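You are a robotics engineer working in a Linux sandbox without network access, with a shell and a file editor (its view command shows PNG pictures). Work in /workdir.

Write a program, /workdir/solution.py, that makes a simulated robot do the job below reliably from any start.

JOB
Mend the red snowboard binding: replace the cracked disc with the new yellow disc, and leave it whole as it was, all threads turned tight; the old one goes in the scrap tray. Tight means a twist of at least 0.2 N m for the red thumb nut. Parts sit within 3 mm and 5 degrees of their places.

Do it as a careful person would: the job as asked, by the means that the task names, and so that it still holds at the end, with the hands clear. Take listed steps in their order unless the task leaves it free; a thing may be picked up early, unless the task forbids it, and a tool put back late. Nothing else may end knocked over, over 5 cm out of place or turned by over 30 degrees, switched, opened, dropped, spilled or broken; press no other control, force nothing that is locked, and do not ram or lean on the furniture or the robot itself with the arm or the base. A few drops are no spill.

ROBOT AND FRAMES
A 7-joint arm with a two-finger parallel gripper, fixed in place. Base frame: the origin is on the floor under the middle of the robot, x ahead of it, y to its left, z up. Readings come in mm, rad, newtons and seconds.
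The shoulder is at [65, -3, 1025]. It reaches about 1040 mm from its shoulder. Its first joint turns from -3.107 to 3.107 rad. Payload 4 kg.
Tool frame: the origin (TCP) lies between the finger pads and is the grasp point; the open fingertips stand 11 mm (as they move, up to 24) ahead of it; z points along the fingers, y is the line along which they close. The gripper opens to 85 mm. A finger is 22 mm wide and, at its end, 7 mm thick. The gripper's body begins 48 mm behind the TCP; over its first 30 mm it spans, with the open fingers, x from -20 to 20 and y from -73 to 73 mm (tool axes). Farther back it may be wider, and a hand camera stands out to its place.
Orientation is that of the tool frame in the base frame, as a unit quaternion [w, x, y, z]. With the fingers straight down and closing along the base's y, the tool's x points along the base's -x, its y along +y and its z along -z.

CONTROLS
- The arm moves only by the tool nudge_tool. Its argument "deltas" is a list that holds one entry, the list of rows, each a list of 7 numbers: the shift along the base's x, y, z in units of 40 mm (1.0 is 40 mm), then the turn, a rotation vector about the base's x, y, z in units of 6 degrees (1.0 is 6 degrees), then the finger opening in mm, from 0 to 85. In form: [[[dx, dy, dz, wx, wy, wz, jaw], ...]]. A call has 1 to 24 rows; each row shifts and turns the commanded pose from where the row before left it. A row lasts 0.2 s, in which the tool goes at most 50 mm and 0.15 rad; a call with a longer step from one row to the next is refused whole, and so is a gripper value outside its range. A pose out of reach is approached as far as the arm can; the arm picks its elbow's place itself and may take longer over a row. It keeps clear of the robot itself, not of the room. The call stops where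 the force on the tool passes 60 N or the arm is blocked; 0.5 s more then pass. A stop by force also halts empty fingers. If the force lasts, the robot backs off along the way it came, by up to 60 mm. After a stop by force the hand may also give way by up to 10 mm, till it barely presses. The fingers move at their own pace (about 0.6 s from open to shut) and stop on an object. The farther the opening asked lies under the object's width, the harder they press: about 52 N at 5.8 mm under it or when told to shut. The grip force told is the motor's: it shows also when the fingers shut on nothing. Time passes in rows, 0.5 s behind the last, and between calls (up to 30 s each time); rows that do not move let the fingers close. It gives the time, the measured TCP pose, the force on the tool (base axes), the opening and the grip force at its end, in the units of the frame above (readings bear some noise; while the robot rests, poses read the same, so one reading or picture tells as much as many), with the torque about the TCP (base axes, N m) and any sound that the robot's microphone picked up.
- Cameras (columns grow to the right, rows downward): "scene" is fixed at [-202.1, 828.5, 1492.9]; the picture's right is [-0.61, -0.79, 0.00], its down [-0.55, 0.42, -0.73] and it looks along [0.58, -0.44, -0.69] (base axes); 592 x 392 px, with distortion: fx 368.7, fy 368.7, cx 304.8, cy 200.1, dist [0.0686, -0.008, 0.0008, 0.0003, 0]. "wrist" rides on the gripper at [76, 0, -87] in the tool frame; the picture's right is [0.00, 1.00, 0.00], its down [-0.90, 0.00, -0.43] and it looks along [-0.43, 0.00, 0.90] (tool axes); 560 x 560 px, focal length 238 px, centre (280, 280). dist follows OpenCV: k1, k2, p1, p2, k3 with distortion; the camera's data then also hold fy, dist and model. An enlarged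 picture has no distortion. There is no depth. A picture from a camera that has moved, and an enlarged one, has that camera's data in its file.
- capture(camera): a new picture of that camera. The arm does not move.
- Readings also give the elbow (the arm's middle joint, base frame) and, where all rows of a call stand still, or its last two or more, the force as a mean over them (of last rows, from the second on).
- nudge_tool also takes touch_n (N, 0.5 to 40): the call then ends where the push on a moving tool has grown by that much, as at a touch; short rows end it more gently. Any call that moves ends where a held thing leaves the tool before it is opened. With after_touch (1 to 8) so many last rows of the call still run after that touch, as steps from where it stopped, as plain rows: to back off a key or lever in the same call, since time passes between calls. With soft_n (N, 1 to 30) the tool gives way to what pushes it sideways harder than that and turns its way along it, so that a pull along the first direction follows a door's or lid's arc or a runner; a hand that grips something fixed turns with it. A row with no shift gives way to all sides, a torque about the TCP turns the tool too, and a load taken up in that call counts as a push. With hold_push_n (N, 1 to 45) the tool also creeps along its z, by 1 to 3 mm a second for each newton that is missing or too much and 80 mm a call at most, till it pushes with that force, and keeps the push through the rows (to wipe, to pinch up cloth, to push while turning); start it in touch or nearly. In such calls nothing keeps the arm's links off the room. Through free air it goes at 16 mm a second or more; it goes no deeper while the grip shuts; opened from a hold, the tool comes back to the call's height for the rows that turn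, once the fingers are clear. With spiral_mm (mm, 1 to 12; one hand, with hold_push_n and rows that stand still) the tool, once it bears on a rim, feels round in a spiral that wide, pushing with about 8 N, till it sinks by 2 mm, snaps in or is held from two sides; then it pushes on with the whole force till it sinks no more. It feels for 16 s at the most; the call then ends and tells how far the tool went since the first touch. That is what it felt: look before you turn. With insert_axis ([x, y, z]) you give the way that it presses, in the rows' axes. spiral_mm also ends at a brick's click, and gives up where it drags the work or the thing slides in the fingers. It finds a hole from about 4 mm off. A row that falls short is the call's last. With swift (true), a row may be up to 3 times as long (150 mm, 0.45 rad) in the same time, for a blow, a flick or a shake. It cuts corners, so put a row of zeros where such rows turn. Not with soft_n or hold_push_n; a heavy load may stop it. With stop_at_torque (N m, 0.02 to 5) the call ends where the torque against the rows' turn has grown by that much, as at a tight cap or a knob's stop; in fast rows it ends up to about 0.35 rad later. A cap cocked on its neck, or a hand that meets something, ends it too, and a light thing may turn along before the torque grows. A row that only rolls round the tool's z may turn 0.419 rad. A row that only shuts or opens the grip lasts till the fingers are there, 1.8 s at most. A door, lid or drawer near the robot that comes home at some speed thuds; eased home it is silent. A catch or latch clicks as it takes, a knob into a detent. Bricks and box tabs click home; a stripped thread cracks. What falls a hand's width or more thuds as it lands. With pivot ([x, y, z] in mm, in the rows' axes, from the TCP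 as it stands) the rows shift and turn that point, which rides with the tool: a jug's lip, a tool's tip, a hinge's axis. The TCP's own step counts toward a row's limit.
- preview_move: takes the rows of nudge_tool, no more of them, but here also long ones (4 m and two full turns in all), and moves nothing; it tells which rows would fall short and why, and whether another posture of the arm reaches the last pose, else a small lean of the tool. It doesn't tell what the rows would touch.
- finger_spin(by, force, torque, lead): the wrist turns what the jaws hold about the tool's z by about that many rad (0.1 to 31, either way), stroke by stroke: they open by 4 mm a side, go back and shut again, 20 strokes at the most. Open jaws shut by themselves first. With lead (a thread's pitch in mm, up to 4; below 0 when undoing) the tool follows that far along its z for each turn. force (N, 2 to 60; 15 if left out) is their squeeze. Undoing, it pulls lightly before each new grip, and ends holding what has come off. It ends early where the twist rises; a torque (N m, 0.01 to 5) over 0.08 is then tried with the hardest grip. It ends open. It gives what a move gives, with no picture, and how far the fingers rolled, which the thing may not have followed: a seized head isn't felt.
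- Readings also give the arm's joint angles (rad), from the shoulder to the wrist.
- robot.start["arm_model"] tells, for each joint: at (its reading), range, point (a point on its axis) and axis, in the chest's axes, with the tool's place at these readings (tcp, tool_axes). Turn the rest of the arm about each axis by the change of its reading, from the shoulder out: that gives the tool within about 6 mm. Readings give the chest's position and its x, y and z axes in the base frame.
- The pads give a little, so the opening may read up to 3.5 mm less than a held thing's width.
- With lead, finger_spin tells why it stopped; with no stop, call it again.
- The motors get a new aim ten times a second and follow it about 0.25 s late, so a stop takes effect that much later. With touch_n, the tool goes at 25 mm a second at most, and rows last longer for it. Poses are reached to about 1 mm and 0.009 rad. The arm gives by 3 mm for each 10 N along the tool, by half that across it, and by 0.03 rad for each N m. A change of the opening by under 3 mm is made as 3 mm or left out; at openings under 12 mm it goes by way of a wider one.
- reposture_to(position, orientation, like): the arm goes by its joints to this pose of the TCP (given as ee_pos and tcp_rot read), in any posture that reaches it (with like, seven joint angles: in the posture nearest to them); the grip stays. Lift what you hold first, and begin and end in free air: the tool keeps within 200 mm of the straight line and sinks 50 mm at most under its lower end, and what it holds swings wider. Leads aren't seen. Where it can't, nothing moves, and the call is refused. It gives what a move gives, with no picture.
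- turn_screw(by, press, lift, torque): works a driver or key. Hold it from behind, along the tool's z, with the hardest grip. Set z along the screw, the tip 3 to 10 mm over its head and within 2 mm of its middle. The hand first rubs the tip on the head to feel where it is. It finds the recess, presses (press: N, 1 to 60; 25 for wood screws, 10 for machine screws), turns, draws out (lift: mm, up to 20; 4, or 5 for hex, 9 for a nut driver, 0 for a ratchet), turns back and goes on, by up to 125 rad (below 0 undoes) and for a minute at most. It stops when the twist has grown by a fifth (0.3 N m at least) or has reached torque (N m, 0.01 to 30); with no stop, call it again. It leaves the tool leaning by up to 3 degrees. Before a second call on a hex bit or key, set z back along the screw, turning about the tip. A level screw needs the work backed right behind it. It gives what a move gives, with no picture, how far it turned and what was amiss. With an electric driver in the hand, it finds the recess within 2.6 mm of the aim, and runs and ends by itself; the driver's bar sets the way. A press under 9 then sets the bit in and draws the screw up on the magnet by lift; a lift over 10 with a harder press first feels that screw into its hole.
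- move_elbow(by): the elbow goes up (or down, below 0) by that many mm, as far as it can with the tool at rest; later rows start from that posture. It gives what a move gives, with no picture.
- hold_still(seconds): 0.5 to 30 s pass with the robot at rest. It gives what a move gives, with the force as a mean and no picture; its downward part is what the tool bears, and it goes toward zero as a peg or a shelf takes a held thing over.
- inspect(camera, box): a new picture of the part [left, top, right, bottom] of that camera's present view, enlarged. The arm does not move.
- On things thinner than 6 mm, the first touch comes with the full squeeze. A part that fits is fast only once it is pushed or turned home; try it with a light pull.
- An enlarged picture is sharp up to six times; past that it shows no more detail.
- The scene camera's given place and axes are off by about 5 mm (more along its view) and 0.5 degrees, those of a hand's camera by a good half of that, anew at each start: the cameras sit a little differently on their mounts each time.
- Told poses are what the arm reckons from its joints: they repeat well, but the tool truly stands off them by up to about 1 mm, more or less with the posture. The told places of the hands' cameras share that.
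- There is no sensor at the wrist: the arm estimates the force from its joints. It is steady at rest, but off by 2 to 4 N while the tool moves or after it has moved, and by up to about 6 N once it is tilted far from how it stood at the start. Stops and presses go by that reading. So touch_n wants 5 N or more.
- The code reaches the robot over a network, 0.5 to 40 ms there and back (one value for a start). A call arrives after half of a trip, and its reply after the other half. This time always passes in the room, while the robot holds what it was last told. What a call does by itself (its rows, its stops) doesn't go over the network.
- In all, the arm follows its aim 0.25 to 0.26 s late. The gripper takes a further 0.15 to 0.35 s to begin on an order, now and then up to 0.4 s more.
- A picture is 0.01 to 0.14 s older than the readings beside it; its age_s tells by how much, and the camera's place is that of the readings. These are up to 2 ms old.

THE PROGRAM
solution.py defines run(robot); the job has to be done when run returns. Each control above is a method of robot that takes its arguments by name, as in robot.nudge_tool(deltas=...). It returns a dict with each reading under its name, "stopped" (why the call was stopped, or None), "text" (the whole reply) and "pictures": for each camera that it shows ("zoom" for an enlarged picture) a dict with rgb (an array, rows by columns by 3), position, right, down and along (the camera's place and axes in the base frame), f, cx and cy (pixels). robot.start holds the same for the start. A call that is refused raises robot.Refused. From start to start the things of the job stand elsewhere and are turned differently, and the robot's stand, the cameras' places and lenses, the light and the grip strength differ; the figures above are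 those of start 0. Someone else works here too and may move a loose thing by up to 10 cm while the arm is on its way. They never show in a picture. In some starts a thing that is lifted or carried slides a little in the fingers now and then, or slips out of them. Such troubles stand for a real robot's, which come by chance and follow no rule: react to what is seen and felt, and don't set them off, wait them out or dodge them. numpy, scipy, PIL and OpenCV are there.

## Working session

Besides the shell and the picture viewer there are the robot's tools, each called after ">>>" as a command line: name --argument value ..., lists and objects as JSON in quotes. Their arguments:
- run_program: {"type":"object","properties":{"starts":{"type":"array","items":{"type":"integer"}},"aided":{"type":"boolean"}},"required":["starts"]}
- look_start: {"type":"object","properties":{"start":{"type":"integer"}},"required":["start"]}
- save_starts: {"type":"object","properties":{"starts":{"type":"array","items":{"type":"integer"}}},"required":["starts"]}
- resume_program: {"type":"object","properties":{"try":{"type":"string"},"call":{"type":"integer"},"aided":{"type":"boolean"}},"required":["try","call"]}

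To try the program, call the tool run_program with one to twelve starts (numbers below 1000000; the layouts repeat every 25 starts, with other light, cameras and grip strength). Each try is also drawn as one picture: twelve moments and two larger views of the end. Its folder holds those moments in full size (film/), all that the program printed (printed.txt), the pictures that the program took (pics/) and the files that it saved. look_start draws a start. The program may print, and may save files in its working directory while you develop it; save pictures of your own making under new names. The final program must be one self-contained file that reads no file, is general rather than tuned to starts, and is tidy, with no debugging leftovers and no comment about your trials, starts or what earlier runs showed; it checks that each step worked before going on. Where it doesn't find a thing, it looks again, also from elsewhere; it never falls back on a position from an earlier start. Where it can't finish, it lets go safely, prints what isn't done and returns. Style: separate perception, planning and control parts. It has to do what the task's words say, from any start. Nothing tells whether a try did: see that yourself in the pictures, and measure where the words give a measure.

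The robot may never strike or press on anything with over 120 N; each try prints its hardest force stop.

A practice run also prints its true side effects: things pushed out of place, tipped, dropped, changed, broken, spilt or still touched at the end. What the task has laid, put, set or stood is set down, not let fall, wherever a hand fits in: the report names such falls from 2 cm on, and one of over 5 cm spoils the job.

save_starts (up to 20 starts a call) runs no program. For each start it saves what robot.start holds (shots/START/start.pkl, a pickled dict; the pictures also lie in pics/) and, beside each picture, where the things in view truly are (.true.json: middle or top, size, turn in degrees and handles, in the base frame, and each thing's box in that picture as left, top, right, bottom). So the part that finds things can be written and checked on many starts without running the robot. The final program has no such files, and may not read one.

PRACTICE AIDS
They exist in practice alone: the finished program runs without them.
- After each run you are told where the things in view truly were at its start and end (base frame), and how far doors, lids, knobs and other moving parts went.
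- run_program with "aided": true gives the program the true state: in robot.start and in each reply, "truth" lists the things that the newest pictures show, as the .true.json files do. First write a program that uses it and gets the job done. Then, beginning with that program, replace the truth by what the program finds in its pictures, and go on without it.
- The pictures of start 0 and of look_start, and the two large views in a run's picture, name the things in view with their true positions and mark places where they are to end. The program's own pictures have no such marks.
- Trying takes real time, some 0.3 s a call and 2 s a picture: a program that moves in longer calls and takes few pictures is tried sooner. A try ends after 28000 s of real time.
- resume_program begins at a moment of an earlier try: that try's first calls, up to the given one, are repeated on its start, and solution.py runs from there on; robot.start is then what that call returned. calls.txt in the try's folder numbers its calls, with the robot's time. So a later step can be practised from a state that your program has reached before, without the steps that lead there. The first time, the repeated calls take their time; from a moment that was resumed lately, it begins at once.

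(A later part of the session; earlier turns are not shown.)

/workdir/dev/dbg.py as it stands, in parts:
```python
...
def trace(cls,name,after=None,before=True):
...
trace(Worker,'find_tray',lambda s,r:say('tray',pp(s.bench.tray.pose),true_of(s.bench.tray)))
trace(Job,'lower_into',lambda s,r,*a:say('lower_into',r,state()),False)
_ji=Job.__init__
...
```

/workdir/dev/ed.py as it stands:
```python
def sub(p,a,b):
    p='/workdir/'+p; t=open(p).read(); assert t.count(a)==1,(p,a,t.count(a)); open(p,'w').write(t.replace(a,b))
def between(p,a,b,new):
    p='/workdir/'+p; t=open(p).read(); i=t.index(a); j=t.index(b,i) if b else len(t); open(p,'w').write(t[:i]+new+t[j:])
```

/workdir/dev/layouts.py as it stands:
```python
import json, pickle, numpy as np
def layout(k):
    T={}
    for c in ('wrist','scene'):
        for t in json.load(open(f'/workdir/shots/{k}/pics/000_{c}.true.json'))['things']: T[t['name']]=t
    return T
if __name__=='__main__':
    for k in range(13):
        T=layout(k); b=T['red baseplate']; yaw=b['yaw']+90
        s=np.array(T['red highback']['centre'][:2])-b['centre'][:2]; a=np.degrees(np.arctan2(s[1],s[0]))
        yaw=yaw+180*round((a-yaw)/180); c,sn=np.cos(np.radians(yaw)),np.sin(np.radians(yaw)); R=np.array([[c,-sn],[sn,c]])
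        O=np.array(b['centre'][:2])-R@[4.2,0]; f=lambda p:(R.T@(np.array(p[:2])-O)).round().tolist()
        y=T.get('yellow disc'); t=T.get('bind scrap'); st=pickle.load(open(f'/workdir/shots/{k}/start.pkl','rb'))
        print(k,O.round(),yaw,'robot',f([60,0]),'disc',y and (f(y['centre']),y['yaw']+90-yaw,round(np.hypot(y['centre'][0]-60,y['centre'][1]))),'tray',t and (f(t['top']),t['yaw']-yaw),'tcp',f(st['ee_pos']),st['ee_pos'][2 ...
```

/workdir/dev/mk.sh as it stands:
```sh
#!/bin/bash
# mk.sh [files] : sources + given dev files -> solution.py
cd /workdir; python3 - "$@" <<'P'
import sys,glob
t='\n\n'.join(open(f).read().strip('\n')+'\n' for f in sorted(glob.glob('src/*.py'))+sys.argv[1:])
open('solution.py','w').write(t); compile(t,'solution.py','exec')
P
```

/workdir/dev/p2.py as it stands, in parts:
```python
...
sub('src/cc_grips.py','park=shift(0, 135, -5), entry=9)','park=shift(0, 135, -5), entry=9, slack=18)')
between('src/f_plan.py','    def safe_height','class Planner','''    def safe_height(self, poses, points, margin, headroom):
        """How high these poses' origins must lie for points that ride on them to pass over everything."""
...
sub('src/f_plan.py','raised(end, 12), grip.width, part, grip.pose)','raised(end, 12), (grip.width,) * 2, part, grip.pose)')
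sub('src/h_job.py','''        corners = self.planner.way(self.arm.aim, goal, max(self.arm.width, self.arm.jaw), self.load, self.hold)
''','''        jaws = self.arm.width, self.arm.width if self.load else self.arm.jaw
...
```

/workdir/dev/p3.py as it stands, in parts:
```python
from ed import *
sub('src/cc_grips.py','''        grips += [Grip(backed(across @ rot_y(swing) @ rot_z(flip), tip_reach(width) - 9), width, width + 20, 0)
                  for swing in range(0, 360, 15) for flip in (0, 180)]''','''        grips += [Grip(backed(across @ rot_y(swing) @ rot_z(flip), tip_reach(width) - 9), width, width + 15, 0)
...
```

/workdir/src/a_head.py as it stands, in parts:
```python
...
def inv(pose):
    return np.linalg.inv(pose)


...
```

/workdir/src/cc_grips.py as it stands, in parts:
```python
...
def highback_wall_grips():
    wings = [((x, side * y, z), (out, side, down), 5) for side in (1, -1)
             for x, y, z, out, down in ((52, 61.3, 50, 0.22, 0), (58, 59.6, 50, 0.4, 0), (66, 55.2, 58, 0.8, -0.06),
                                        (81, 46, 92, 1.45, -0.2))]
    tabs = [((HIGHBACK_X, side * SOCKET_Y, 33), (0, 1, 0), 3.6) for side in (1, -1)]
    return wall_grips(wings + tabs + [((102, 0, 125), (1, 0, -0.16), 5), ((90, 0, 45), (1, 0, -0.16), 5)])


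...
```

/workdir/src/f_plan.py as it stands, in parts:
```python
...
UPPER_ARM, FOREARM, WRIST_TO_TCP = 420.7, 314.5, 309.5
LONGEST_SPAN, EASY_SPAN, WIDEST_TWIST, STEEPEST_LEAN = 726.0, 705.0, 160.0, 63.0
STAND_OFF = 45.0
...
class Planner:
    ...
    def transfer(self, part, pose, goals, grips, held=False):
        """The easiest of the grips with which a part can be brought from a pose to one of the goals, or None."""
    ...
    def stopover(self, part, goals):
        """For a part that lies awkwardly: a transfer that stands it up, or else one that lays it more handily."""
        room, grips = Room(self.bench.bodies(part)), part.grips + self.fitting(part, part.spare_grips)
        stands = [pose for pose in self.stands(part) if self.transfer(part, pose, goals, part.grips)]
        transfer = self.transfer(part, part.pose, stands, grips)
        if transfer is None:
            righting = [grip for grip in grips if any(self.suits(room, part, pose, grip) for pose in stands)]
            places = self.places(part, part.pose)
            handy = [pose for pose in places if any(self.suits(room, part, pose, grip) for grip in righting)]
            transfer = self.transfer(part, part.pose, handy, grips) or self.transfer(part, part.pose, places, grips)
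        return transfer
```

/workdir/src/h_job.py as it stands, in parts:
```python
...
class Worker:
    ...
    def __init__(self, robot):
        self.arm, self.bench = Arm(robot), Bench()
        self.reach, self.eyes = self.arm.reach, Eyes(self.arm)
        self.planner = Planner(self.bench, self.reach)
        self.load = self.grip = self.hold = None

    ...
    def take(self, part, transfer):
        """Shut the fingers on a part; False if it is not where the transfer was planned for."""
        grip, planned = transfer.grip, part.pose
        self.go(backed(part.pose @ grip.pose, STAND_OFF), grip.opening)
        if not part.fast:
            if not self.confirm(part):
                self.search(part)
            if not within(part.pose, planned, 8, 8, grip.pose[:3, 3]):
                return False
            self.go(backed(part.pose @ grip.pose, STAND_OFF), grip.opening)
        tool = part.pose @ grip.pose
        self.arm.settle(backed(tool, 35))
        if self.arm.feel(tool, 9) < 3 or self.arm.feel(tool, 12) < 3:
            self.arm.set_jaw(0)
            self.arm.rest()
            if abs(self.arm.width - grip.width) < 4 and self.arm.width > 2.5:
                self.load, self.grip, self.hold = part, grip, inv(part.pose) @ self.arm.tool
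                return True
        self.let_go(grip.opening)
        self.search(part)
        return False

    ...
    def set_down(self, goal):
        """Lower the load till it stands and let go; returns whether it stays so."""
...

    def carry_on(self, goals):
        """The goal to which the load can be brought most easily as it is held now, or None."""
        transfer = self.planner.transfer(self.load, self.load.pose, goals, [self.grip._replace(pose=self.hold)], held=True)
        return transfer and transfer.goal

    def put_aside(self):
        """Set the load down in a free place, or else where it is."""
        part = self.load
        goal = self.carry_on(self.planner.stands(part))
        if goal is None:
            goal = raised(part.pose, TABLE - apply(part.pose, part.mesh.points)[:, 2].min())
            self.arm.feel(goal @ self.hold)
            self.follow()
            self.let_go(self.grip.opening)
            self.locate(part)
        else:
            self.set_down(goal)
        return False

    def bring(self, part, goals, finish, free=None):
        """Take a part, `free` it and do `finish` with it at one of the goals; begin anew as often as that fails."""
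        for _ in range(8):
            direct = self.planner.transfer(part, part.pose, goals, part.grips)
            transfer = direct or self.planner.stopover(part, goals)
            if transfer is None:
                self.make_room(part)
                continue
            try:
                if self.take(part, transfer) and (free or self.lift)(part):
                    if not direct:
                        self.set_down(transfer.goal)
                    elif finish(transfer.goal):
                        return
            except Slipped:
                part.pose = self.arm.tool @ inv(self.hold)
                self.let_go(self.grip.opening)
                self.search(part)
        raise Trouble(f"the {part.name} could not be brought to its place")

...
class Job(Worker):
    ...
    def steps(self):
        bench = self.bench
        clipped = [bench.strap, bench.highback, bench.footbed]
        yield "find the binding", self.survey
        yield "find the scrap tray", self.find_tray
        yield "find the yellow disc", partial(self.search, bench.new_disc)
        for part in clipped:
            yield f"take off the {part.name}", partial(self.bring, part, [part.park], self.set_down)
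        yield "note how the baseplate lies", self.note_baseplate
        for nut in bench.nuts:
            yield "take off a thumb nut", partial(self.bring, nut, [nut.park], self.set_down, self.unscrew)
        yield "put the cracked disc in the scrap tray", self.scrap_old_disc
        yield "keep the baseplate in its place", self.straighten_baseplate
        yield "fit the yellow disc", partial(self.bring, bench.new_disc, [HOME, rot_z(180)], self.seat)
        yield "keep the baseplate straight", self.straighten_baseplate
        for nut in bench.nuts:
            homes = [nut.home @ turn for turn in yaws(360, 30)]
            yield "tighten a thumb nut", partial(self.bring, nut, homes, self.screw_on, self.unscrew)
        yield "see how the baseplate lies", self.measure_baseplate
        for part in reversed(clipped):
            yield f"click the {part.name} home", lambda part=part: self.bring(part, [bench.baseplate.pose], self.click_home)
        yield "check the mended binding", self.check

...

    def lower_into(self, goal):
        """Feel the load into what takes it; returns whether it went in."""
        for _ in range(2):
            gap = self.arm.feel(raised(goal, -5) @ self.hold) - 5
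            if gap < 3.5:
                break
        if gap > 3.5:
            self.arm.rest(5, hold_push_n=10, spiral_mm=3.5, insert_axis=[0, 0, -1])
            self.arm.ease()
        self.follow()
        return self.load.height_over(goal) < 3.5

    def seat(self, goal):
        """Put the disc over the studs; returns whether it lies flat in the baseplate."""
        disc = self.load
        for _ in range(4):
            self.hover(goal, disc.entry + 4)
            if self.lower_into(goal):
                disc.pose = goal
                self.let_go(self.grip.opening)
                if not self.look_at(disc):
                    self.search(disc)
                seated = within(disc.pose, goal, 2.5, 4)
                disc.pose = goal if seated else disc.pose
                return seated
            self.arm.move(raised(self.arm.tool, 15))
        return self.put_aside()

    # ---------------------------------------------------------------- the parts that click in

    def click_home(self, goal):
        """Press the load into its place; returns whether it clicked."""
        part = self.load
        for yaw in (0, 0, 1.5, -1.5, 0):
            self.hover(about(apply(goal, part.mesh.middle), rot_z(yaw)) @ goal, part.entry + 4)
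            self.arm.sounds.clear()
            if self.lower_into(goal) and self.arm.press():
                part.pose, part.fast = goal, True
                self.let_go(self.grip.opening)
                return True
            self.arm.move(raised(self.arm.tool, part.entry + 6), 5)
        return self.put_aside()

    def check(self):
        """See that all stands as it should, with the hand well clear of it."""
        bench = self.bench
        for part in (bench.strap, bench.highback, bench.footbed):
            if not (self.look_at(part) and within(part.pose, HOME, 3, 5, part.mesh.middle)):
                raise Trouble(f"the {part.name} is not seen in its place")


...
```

```bash
cd /workdir; cat dev/ed.py dev/core.py; cat dev/t3.py; cat dev/track.py; ls shots runs | head -80; nproc
```

```text
def sub(p,a,b):
    p='/workdir/'+p; t=open(p).read(); assert t.count(a)==1,(p,a,t.count(a)); open(p,'w').write(t.replace(a,b))
def between(p,a,b,new):
    p='/workdir/'+p; t=open(p).read(); i=t.index(a); j=t.index(b,i) if b else len(t); open(p,'w').write(t[:i]+new+t[j:])
import sys, types, glob, pickle
sys.path.insert(0,'/workdir/dev')
import numpy as np, cv2
np.set_printoptions(suppress=True, precision=2, linewidth=200)
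S=types.ModuleType('S')
exec(compile(''.join(open(f).read() for f in sorted(glob.glob('/workdir/src/*.py'))),'S','exec'),S.__dict__)
def draw(view, bodies, scale=1, outl=None, hand=False):
    im=(255*(np.clip(view.image[...,:3],0,255)/255)**.75).astype(np.uint8)
    im=cv2.resize(im,None,fx=scale,fy=scale,interpolation=cv2.INTER_CUBIC)
    cov=S.Cover(view,list(bodies)+view.hand())
    for m,p in bodies:
        o=S.Outline(view,m,p,cov)
        for q,h in zip(o.pixels,o.hued): cv2.circle(im,tuple(((q+.5)*scale-.5).round().astype(int).tolist()),1 if scale>1 else 0,(0,255,0) if h else (0,255,255),-1)
    if hand:
        g=np.stack(np.meshgrid(np.arange(0,560,5),np.arange(0,560,5)),-1).reshape(-1,2)
        for q in g[cov.first(g)[1]==S.HAND]: cv2.circle(im,tuple((q*scale).astype(int).tolist()),0,(255,0,255),-1)
    return im
def sheet(ims, cols=3, f='/workdir/pics/m.png'):
    h=max(i.shape[0] for i in ims); w=max(i.shape[1] for i in ims)
    W=np.zeros((h*((len(ims)+cols-1)//cols),w*cols,3),np.uint8)
    for k,i in enumerate(ims): W[(k//cols)*h:(k//cols)*h+i.shape[0],(k%cols)*w:(k%cols)*w+i.shape[1]]=i
    cv2.imwrite(f,W[...,::-1])

MOUNT=np.eye(4); MOUNT[:3,:3]=np.array([[0,1,0],[-.9029,0,-.4299],[-.4299,0,.9029]]).T; MOUNT[:3,3]=76.3,0,-86.8
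def told(pic):
    C=np.eye(4); C[:3,:3]=np.array([pic['right'],pic['down'],pic['along']]).T; C[:3,3]=pic['position']; return C
def load(f,mount=MOUNT,frame=np.eye(4),balance=(1,1,1)):
    d=pickle.load(open(f,'rb')); T=S.inv(frame)@d['tool']
    scene=d['pic']['rgb'].shape[0]!=560
    v=S.View(d['pic'],S.inv(d['frame']@frame)@told(d['pic']) if scene else T@mount,balance,T,d['jaw']); v.d=d; return v
def pp(P): return f"{P[:3,3].round(2)} {S.rotvec(P).round(2)}"
def case(f):
    d=pickle.load(open(f,'rb')); d['V']=[S.View(v['pic'],v['pose'],v['balance'],v['tool'],v['jaw']) for v in d['views']]
    b=S.Bench()
    for p,(n,pose) in zip(b.parts,d['parts']): p.pose=pose
    d['bench']=b; d['T']={x['name']:x for x in d['truth'] or []}; return d
def agree_im(d, mesh=None, k=0):
    b=d['bench']; v=d['V'][k]; pose=d['pose']
    part=min((p for p in b.parts[1:] if p.pose is not None),key=lambda p:np.abs(p.pose-pose).sum()+(0 if mesh is None or p.name==mesh else 1e6))
    cov=S.Cover(v,[(part.mesh,pose)]+b.bodies(part)+v.hand()); w=max(3.0,v.scale(S.apply(pose,part.mesh.middle)))
    o=S.Outline(v,part.mesh,pose,cov).search(w); ok=o.found&(np.abs(o.misses(S.inv(v.pose)@pose))<w/2)
    im=np.ascontiguousarray((255*(np.clip(v.image[...,:3],0,255)/255)**.8).astype(np.uint8))
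    for q,g,h in zip(o.pixels,ok,o.hued):
        if h: cv2.circle(im,tuple(q.round().astype(int).tolist()),1 if g else 2,(0,255,0) if g else (0,0,255),-1)
    return im
from core import *
import time
from layouts import layout
b=S.Bench(); t=time.time(); [p.mesh.cloud for p in b.parts]; print('clouds',time.time()-t,[len(p.mesh.cloud) for p in b.parts],len(S.hand_mesh(48).cloud))
for k in range(13):
    T=layout(k); bp=T['red baseplate']; yaw=bp['yaw']+90
    s=np.array(T['red highback']['centre'][:2])-bp['centre'][:2]; yaw+=180*round((S.heading(s)-yaw)/180)
    F=S.shift(*bp['centre'][:2],772)@S.rot_z(yaw)@S.shift(-4.2,0,0); post=S.apply(S.inv(F),(60,0,1025))
    b=S.Bench(); R=S.Reach(post); P=S.Planner(b,R); out=[]; t=time.time()
    y=T.get('yellow disc'); tr=T.get('bind scrap')
    if y: b.new_disc.pose=S.shift(*S.apply(S.inv(F),y['centre'])[:2],-32.5)@S.rot_z(y['yaw']+90-yaw)
    if tr: b.tray.pose=S.shift(*S.apply(S.inv(F),tr['top'])[:2],-32)@S.rot_z(tr['yaw']-yaw)
    def do(p,goals):
        r=P.transfer(p,p.pose,goals,p.grips)
        if r is None: out.append(p.name[:4]+' NONE'); p.pose=goals[0]; return
        w=P.way(S.raised(p.pose,p.entry+4 if p.fast else 12)@r.grip.pose,S.raised(r.goal,12 if p.fast else p.entry+10)@r.grip.pose,(r.grip.width,)*2,p,r.grip.pose)
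        out.append(f"{p.name[:4]} {r.cost:.0f} z{(w[0]@S.inv(r.grip.pose))[2,3]-max(p.pose[2,3],r.goal[2,3]):.0f}"+('!' if max(R.strain(x) for x in w)==np.inf else '')); p.pose=r.goal; p.fast=False
    for p in (b.strap,b.highback,b.footbed,*b.nuts): do(p,[p.park])
    if tr: do(b.old_disc,[b.tray.pose@S.shift(0,0,3.5)@S.rot_z(a) for a in range(0,360,30)])
    else: b.old_disc.pose=None
    if y: do(b.new_disc,[S.HOME,S.rot_z(180)])
    for p in (*b.nuts,b.footbed,b.highback,b.strap): do(p,[p.home@t for t in S.yaws(360,30)] if p in b.nuts else [S.HOME])
    print(k,post[:2].round(),out,round(time.time()-t,1))
from core import *
import re
run,name=sys.argv[1],sys.argv[2]
for s in sys.argv[3:]:
    L=open(f'../runs/{run}_start{s}/log.txt').read().split('\n'); out=[]; last=None; lt=None
    for f in sorted(glob.glob(f'../runs/{run}_start{s}/*.pkl'))[3:]:
        d=pickle.load(open(f,'rb')); n=f.split('/')[-1][:3]
        t=[re.match(r'\[(\d+)',l)[1] for l in L if re.search(rf' {n} ',l) and re.search('hand|conf|spots|recog|calib',l)]
        c=sorted(tuple(S.apply(S.inv(d['frame']),x.get('centre',x.get('top'))).round().astype(int).tolist()) for x in d['truth'] or [] if x['name']==name)
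        if c:
            if last is None or len(c)!=len(last) or np.abs(np.array(c)-last).max()>1: out.append(f"(seen {lt}) t{t[0] if t else '?'}:{c}"); last=np.array(c)
            lt=t[0] if t else '?'
    print(s,' '.join(out).replace(', ',','))
runs:
002_start0
003_start0
004_start0
005_start0
006_start0
007_start0
008_start0
009_start0
010_start0
011_start0
012_start0
013_start0
014_start0
015_start11
015_start12
016_start0
016_start11
016_start5
016_start6
017_start0
017_start11
017_start2
017_start3
017_start6
017_start8
018_start0
018_start11
018_start2
018_start5
018_start6
018_start8
019_start0
019_start11
019_start2
019_start26
019_start28
019_start29
019_start32
019_start35
019_start37
019_start5
019_start6
019_start8

shots:
0
1
10
11
12
2
3
4
5
6
7
8
9
2
```

```bash
cd /workdir/dev; cp -r ../src ../bak/src_pre020; python3 - <<'P'
from ed import *
sub('src/f_plan.py','726.0, 705.0, 160.0, 63.0','726.0, 705.0, 160.0, 70.0')
sub('src/cc_grips.py','(58, 59.6, 50, 0.4, 0)','(60.4, 59.2, 50, 0.4, 0)')
sub('src/f_plan.py','''        stands = [pose for pose in self.stands(part) if self.transfer(part, pose, goals, part.grips)]
''','''        stands = self.stands(part) + [part.home] * (part is self.bench.highback)
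        stands = [pose for pose in stands if self.transfer(part, pose, goals, part.grips)]
''')
t=open('../src/h_job.py').read()
i=t.index('    def lower_into('); j=t.index('    def seat(')
lower=t[i:j]; t=t[:i]+t[j:]
i=t.index('    # ---------------------------------------------------------------- the parts that click in'); j=t.index('    def check(')
click=t[t.index('    def click_home('):j]
t=t[:i]+'    # ---------------------------------------------------------------- the last look\n\n'+t[j:]
t=t.replace('    def carry_on(',lower+click+'    def carry_on(')
open('../src/h_job.py','w').write(t)
between('src/h_job.py','    def put_aside(','    def bring(','''    def put_aside(self):
        """Set the load down in a free place, or else where it was taken from."""
        goal = self.carry_on(self.planner.stands(self.load))
        self.set_down(self.source if goal is None else goal)
        return False

''')
sub('src/h_job.py','self.load = self.grip = self.hold = None','self.load = self.grip = self.hold = self.source = None')
sub('src/h_job.py','self.load, self.grip, self.hold = part, grip, inv(part.pose) @ self.arm.tool','self.load, self.grip, self.hold, self.source = part, grip, inv(part.pose) @ self.arm.tool, part.pose')
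sub('src/h_job.py','''            try:
                if self.take(part, transfer) and (free or self.lift)(part):
                    if not direct:
                        self.set_down(transfer.goal)
                    elif finish(transfer.goal):
                        return
''','''            put = finish if direct else self.click_home if transfer.goal is part.home else self.set_down
            try:
                if (self.take(part, transfer) and (free or self.lift)(part) and put(transfer.goal)
                        and any(transfer.goal is goal for goal in goals)):
                    return
''')
sub('src/h_job.py','''            yield f"click the {part.name} home", lambda part=part: self.bring(part, [bench.baseplate.pose], self.click_home)
''','''            part.home = bench.baseplate.pose
            yield f"click the {part.name} home", partial(self.bring, part, [part.home], self.click_home)
''')
P
grep -n "def " ../src/h_job.py | head -60
```

```text
9:def on_table(points):
16:    def __init__(self, robot):
24:    def go(self, goal, jaw=None):
33:    def follow(self):
40:    def face(self, point, distance, angles=STRAIGHT_ON):
49:    def survey(self):
66:    def spot_binding(self, whole):
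68:        def in_reach(points):
81:    def reframe(self, frame, views):
86:    def calibrate(self, whole, views, level, doubt):
94:    def touch_board(self):
108:    def confirm(self, part, spread=ON_LEVEL, sure=SURE):
116:    def look_at(self, part, spread=ON_LEVEL):
119:    def locate(self, part):
124:    def sweep(self, part):
137:    def find_tray(self):
148:    def search(self, part):
155:    def examine(self, part, point):
172:    def sight_load(self):
185:    def learn_sighting(self):
195:    def take(self, part, transfer):
217:    def let_go(self, opening):
223:    def hover(self, goal, height):
234:    def set_down(self, goal):
251:    def lower_into(self, goal):
263:    def click_home(self, goal):
276:    def carry_on(self, goals):
281:    def put_aside(self):
287:    def bring(self, part, goals, finish, free=None):
306:    def make_room(self, part):
316:    def lift(self, part):
336:    def give_up(self):
356:    def steps(self):
382:    def note_baseplate(self):
388:    def measure_baseplate(self):
393:    def straighten_baseplate(self):
402:    def slide_to(self, goal):
410:    def unscrew(self, nut):
424:    def regrip(self, twist, point=None):
432:    def start_thread(self, goal):
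444:    def screw_on(self, goal):
462:    def scrap_old_disc(self):
472:    def tray_places(self):
475:    def lay_in_tray(self, goal):
491:    def seat(self, goal):
509:    def check(self):
517:def run(robot):
```

```bash
cd /workdir/dev; python3 - <<'P'
from ed import *
sub('src/h_job.py','''            part.home = bench.baseplate.pose
            yield f"click the {part.name} home", partial(self.bring, part, [part.home], self.click_home)
''','''            yield f"click the {part.name} home", partial(self.refit, part)
''')
sub('src/h_job.py','''    # ---------------------------------------------------------------- the last look

''','''    # ---------------------------------------------------------------- the parts that click in

    def refit(self, part):
        part.home = self.bench.baseplate.pose
        self.bring(part, [part.home], self.click_home)

''')
sub('dev/t11.py',"p.pose=r.goal\n","p.pose=r.goal\n        if any(r.goal is g for g in goals): break\n")
sub('dev/dbg.py',"trace(Job,'lower_into'","trace(Worker,'lower_into'")
P
(python3 t11.py 1 highback 12 > /tmp/a.txt 2>&1 &) ; python3 t11.py 1 strap 12; sleep 20; cat /tmp/a.txt
```

```text
[-523.   28.] [-1.   0.  -0.2] [  35. -163.   16.] ['-> [   0. -160.   38.] tilt 0 leans 11/68 w7 c4', 'direct 4'] 9s
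[-622  -72] [ 1.  -0.  -0.2] [  -4. -142.   16.] ['-> [   0. -160.   38.] tilt 0 leans 11/68 w7 c1', 'direct 7'] 10s
[-455  -80] [-1.   0.  -0.2] [ -23. -157.   16.] ['-> [  0. 128.  38.] tilt 0 leans 11/68 w7 c2', 'direct 11'] 9s
[-572 -122] [-1.   0.  -0.2] [  21. -166.   16.] ['-> [  1. 127.  16.] tilt 79 leans 14/14 w7 c0', '-> [   0. -160.   38.] tilt 0 leans 11/68 w7 c2', 'direct 3'] 18s
[-523.   28.] [-1.   0.  -0.2] [  10. -133.   16.] ['-> [  -0. -160.   38.] tilt 0 leans 11/68 w7 c4', 'direct 2'] 8s
[-622  -72] [-1.   0.  -0.2] [  31. -152.   16.] ['-> [   0. -160.   38.] tilt 0 leans 11/68 w7 c2', 'direct 7'] 9s
[-455  -80] [-1.   0.  -0.2] [   1. -163.   16.] ['-> [  -9. -152.   16.] tilt 79 leans 29/29 w7 c0', '-> [  0. 128.  38.] tilt 0 leans 11/68 w7 c4', 'direct 11'] 18s
[-572 -122] [-1.   0.  -0.2] [ -29. -176.   16.] ['-> [  -0. -160.   38.] tilt 0 leans 11/68 w7 c3', 'direct 2'] 8s
[-523.   28.] [-1.   0.  -0.2] [  -1. -165.   16.] ['-> [   0. -160.   38.] tilt 0 leans 11/68 w7 c4', 'direct 4'] 9s
[-622  -72] [ 1.  -0.  -0.2] [  14. -113.   16.] ['-> [   0. -160.   38.] tilt 0 leans 11/68 w7 c2', 'direct 7'] 9s
[-455  -80] [ 1.  -0.  -0.2] [  30. -151.   16.] ['-> [   1. -158.   16.] tilt 79 leans 37/37 w7 c1', '-> [ -0. 128.  38.] tilt 0 leans 11/68 w7 c3', 'direct 1'] 19s
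[-572 -122] [ 1.  -0.  -0.2] [  12. -168.   16.] ['-> [   0. -160.   38.] tilt 0 leans 11/68 w7 c1', 'direct 4'] 6s
[-523.   28.] [ 1.   0.1 -0.2] [  39. -157.   28.] ['-> [68.  0. 77.] tilt 0 leans 33/52 w5 c1'] 6s
[-622  -72] [-0.8 -0.   0.6] [ -11. -134.   11.] ['NONE'] 9s
[-455  -80] [ 1.   0.1 -0.2] [ -34. -142.   28.] ['-> [-11. 134.  28.] tilt 81 leans 19/19 w3.6 c1', '-> [68.  0. 77.] tilt 0 leans 54/28 w5 c1'] 16s
[-572 -122] [ 1.   0.1 -0.2] [ -32. -134.   28.] ['-> [68.  0. 77.] tilt 0 leans 26/60 w5 c1', 'direct 3'] 7s
[-523.   28.] [-0.8 -0.   0.6] [  19. -162.   11.] ['NONE'] 9s
[-622  -72] [ 1.   0.1 -0.2] [ -39. -134.   28.] ['-> [68.  0. 77.] tilt 0 leans 21/68 w5 c1', 'direct 5'] 7s
[-455  -80] [ 1.   0.1 -0.2] [ -20. -161.   28.] ['-> [68.  0. 77.] tilt 0 leans 26/60 w5 c1'] 6s
[-572 -122] [-0.8 -0.   0.6] [ -20. -154.   11.] ['NONE'] 9s
[-523.   28.] [-0.8 -0.   0.6] [ -32. -168.   11.] ['-> [ -12. -175.   11.] tilt 126 leans 6/6 w3.6 c3', '-> [ -12. -175.   11.] tilt 126 leans 6/6 w3.6 c1', '-> [ -12. -175.   11.] tilt 126 leans 6/6 w3.6 c1', '-> [ -12. -175.   11.] tilt 126 leans 6/6 w3.6 c1'] 38s
[-622  -72] [ 1.   0.1 -0.2] [ -23. -145.   28.] ['-> [68.  0. 77.] tilt 0 leans 26/60 w5 c1', 'direct 5'] 6s
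[-455  -80] [ 1.   0.1 -0.2] [   7. -171.   28.] ['-> [68.  0. 77.] tilt 0 leans 26/60 w5 c2'] 6s
[-572 -122] [ 1.   0.1 -0.2] [  -6. -157.   28.] ['-> [68.  0. 77.] tilt 0 leans 40/44 w5 c2', 'direct 3'] 7s
```

```bash
cd /workdir; python3 dev/t3.py 2>&1 | tail -14 | cut -c1-220; dev/mk.sh dev/dbg.py; python3 -m pyflakes solution.py 2>&1 | head
```

```text
clouds 0.23075294494628906 [93830, 10104, 3588, 322, 322, 5408, 5149, 3026, 3588, 7312] 9848
0 [-523.   28.] ['stra 3 z38', 'high 3 z40', 'foot 0 z46', 'thum 0 z25', 'thum 0 z25', 'crac 0 z44', 'yell 32 z32', 'thum 0 z39', 'thum 0 z25', 'foot 0 z46', 'high 3 z40', 'stra 3 z38'] 2.4
1 [-472.  -72.] ['stra 3 z38', 'high 3 z40', 'foot 1 z46', 'thum 0 z25', 'thum 0 z25', 'crac 10 z45', 'yell 32 z32', 'thum 0 z25', 'thum 0 z25', 'foot 1 z46', 'high 3 z40', 'stra 3 z38'] 2.1
2 [-472.  -72.] ['stra 3 z38', 'high 3 z40', 'foot 1 z46', 'thum 0 z25', 'thum 0 z25', 'crac 0 z44', 'yell 28 z32', 'thum 0 z25', 'thum 0 z25', 'foot 1 z46', 'high 3 z40', 'stra 3 z38'] 2.2
3 [-455.  -80.] ['stra 3 z38', 'high 3 z40', 'foot 1 z46', 'thum 0 z25', 'thum 0 z25', 'crac 0 z44', 'yell 43 z43', 'thum 0 z25', 'thum 0 z25', 'foot 1 z46', 'high 3 z40', 'stra 3 z38'] 2.3
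4 [-522.   78.] ['stra 4 z38', 'high 3 z40', 'foot 0 z46', 'thum 0 z25', 'thum 1 z25', 'crac 0 z44', 'yell 12 z32', 'thum 0 z39', 'thum 1 z25', 'foot 0 z46', 'high 3 z40', 'stra 4 z38'] 2.3
5 [-572. -122.] ['stra 3 z38', 'high 3 z40', 'foot 1 z46', 'thum 0 z25', 'thum 0 z25', 'crac 10 z45', 'yell 56 z41', 'thum 0 z25', 'thum 0 z25', 'foot 1 z46', 'high 3 z40', 'stra 3 z38'] 2.0
6 [-622.  -23.] ['stra 20 z38', 'high 8 z40', 'foot 0 z46', 'thum 0 z25', 'thum 0 z25', 'crac 10 z45', 'yell 53 z32', 'thum 0 z25', 'thum 0 z25', 'foot 0 z46', 'high 8 z40', 'stra 20 z38'] 2.6
7 [-573.  -23.] ['stra 3 z38', 'high 3 z40', 'foot 0 z46', 'thum 0 z25', 'thum 0 z25', 'crac 0 z44', 'yell 36 z32', 'thum 0 z25', 'thum 0 z25', 'foot 0 z46', 'high 3 z40', 'stra 3 z38'] 2.1
8 [-573.  -23.] ['stra 3 z38', 'high 3 z40', 'foot 0 z46', 'thum 0 z25', 'thum 0 z25', 'crac 0 z44', 'yell 22 z41', 'thum 0 z25', 'thum 0 z25', 'foot 0 z46', 'high 3 z40', 'stra 3 z38'] 2.0
9 [-472.  -72.] ['stra 3 z38', 'high 3 z40', 'foot 1 z46', 'thum 0 z25', 'thum 0 z25', 'crac 0 z44', 'yell 22 z32', 'thum 0 z25', 'thum 0 z25', 'foot 1 z46', 'high 3 z40', 'stra 3 z38'] 2.2
10 [-572.  -73.] ['stra 3 z38', 'high 3 z40', 'foot 0 z46', 'thum 0 z25', 'thum 0 z25', 'crac 0 z44', 'yell 28 z32', 'thum 0 z25', 'thum 0 z25', 'foot 0 z46', 'high 3 z40', 'stra 3 z38'] 2.2
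11 [-622.  -72.] ['stra 7 z38', 'high 5 z40', 'foot 0 z46', 'thum 0 z25', 'thum 0 z25', 'crac 10 z45', 'yell 31 z42', 'thum 0 z25', 'thum 0 z25', 'foot 0 z46', 'high 5 z40', 'stra 7 z38'] 2.2
12 [-572.  -73.] ['stra 3 z38', 'high 3 z40', 'foot 0 z46', 'thum 0 z25', 'thum 0 z25', 'crac 0 z44', 'yell 59 z33', 'thum 0 z25', 'thum 0 z25', 'foot 0 z46', 'high 3 z40', 'stra 3 z38'] 2.2
python3.13: No module named pyflakes
```

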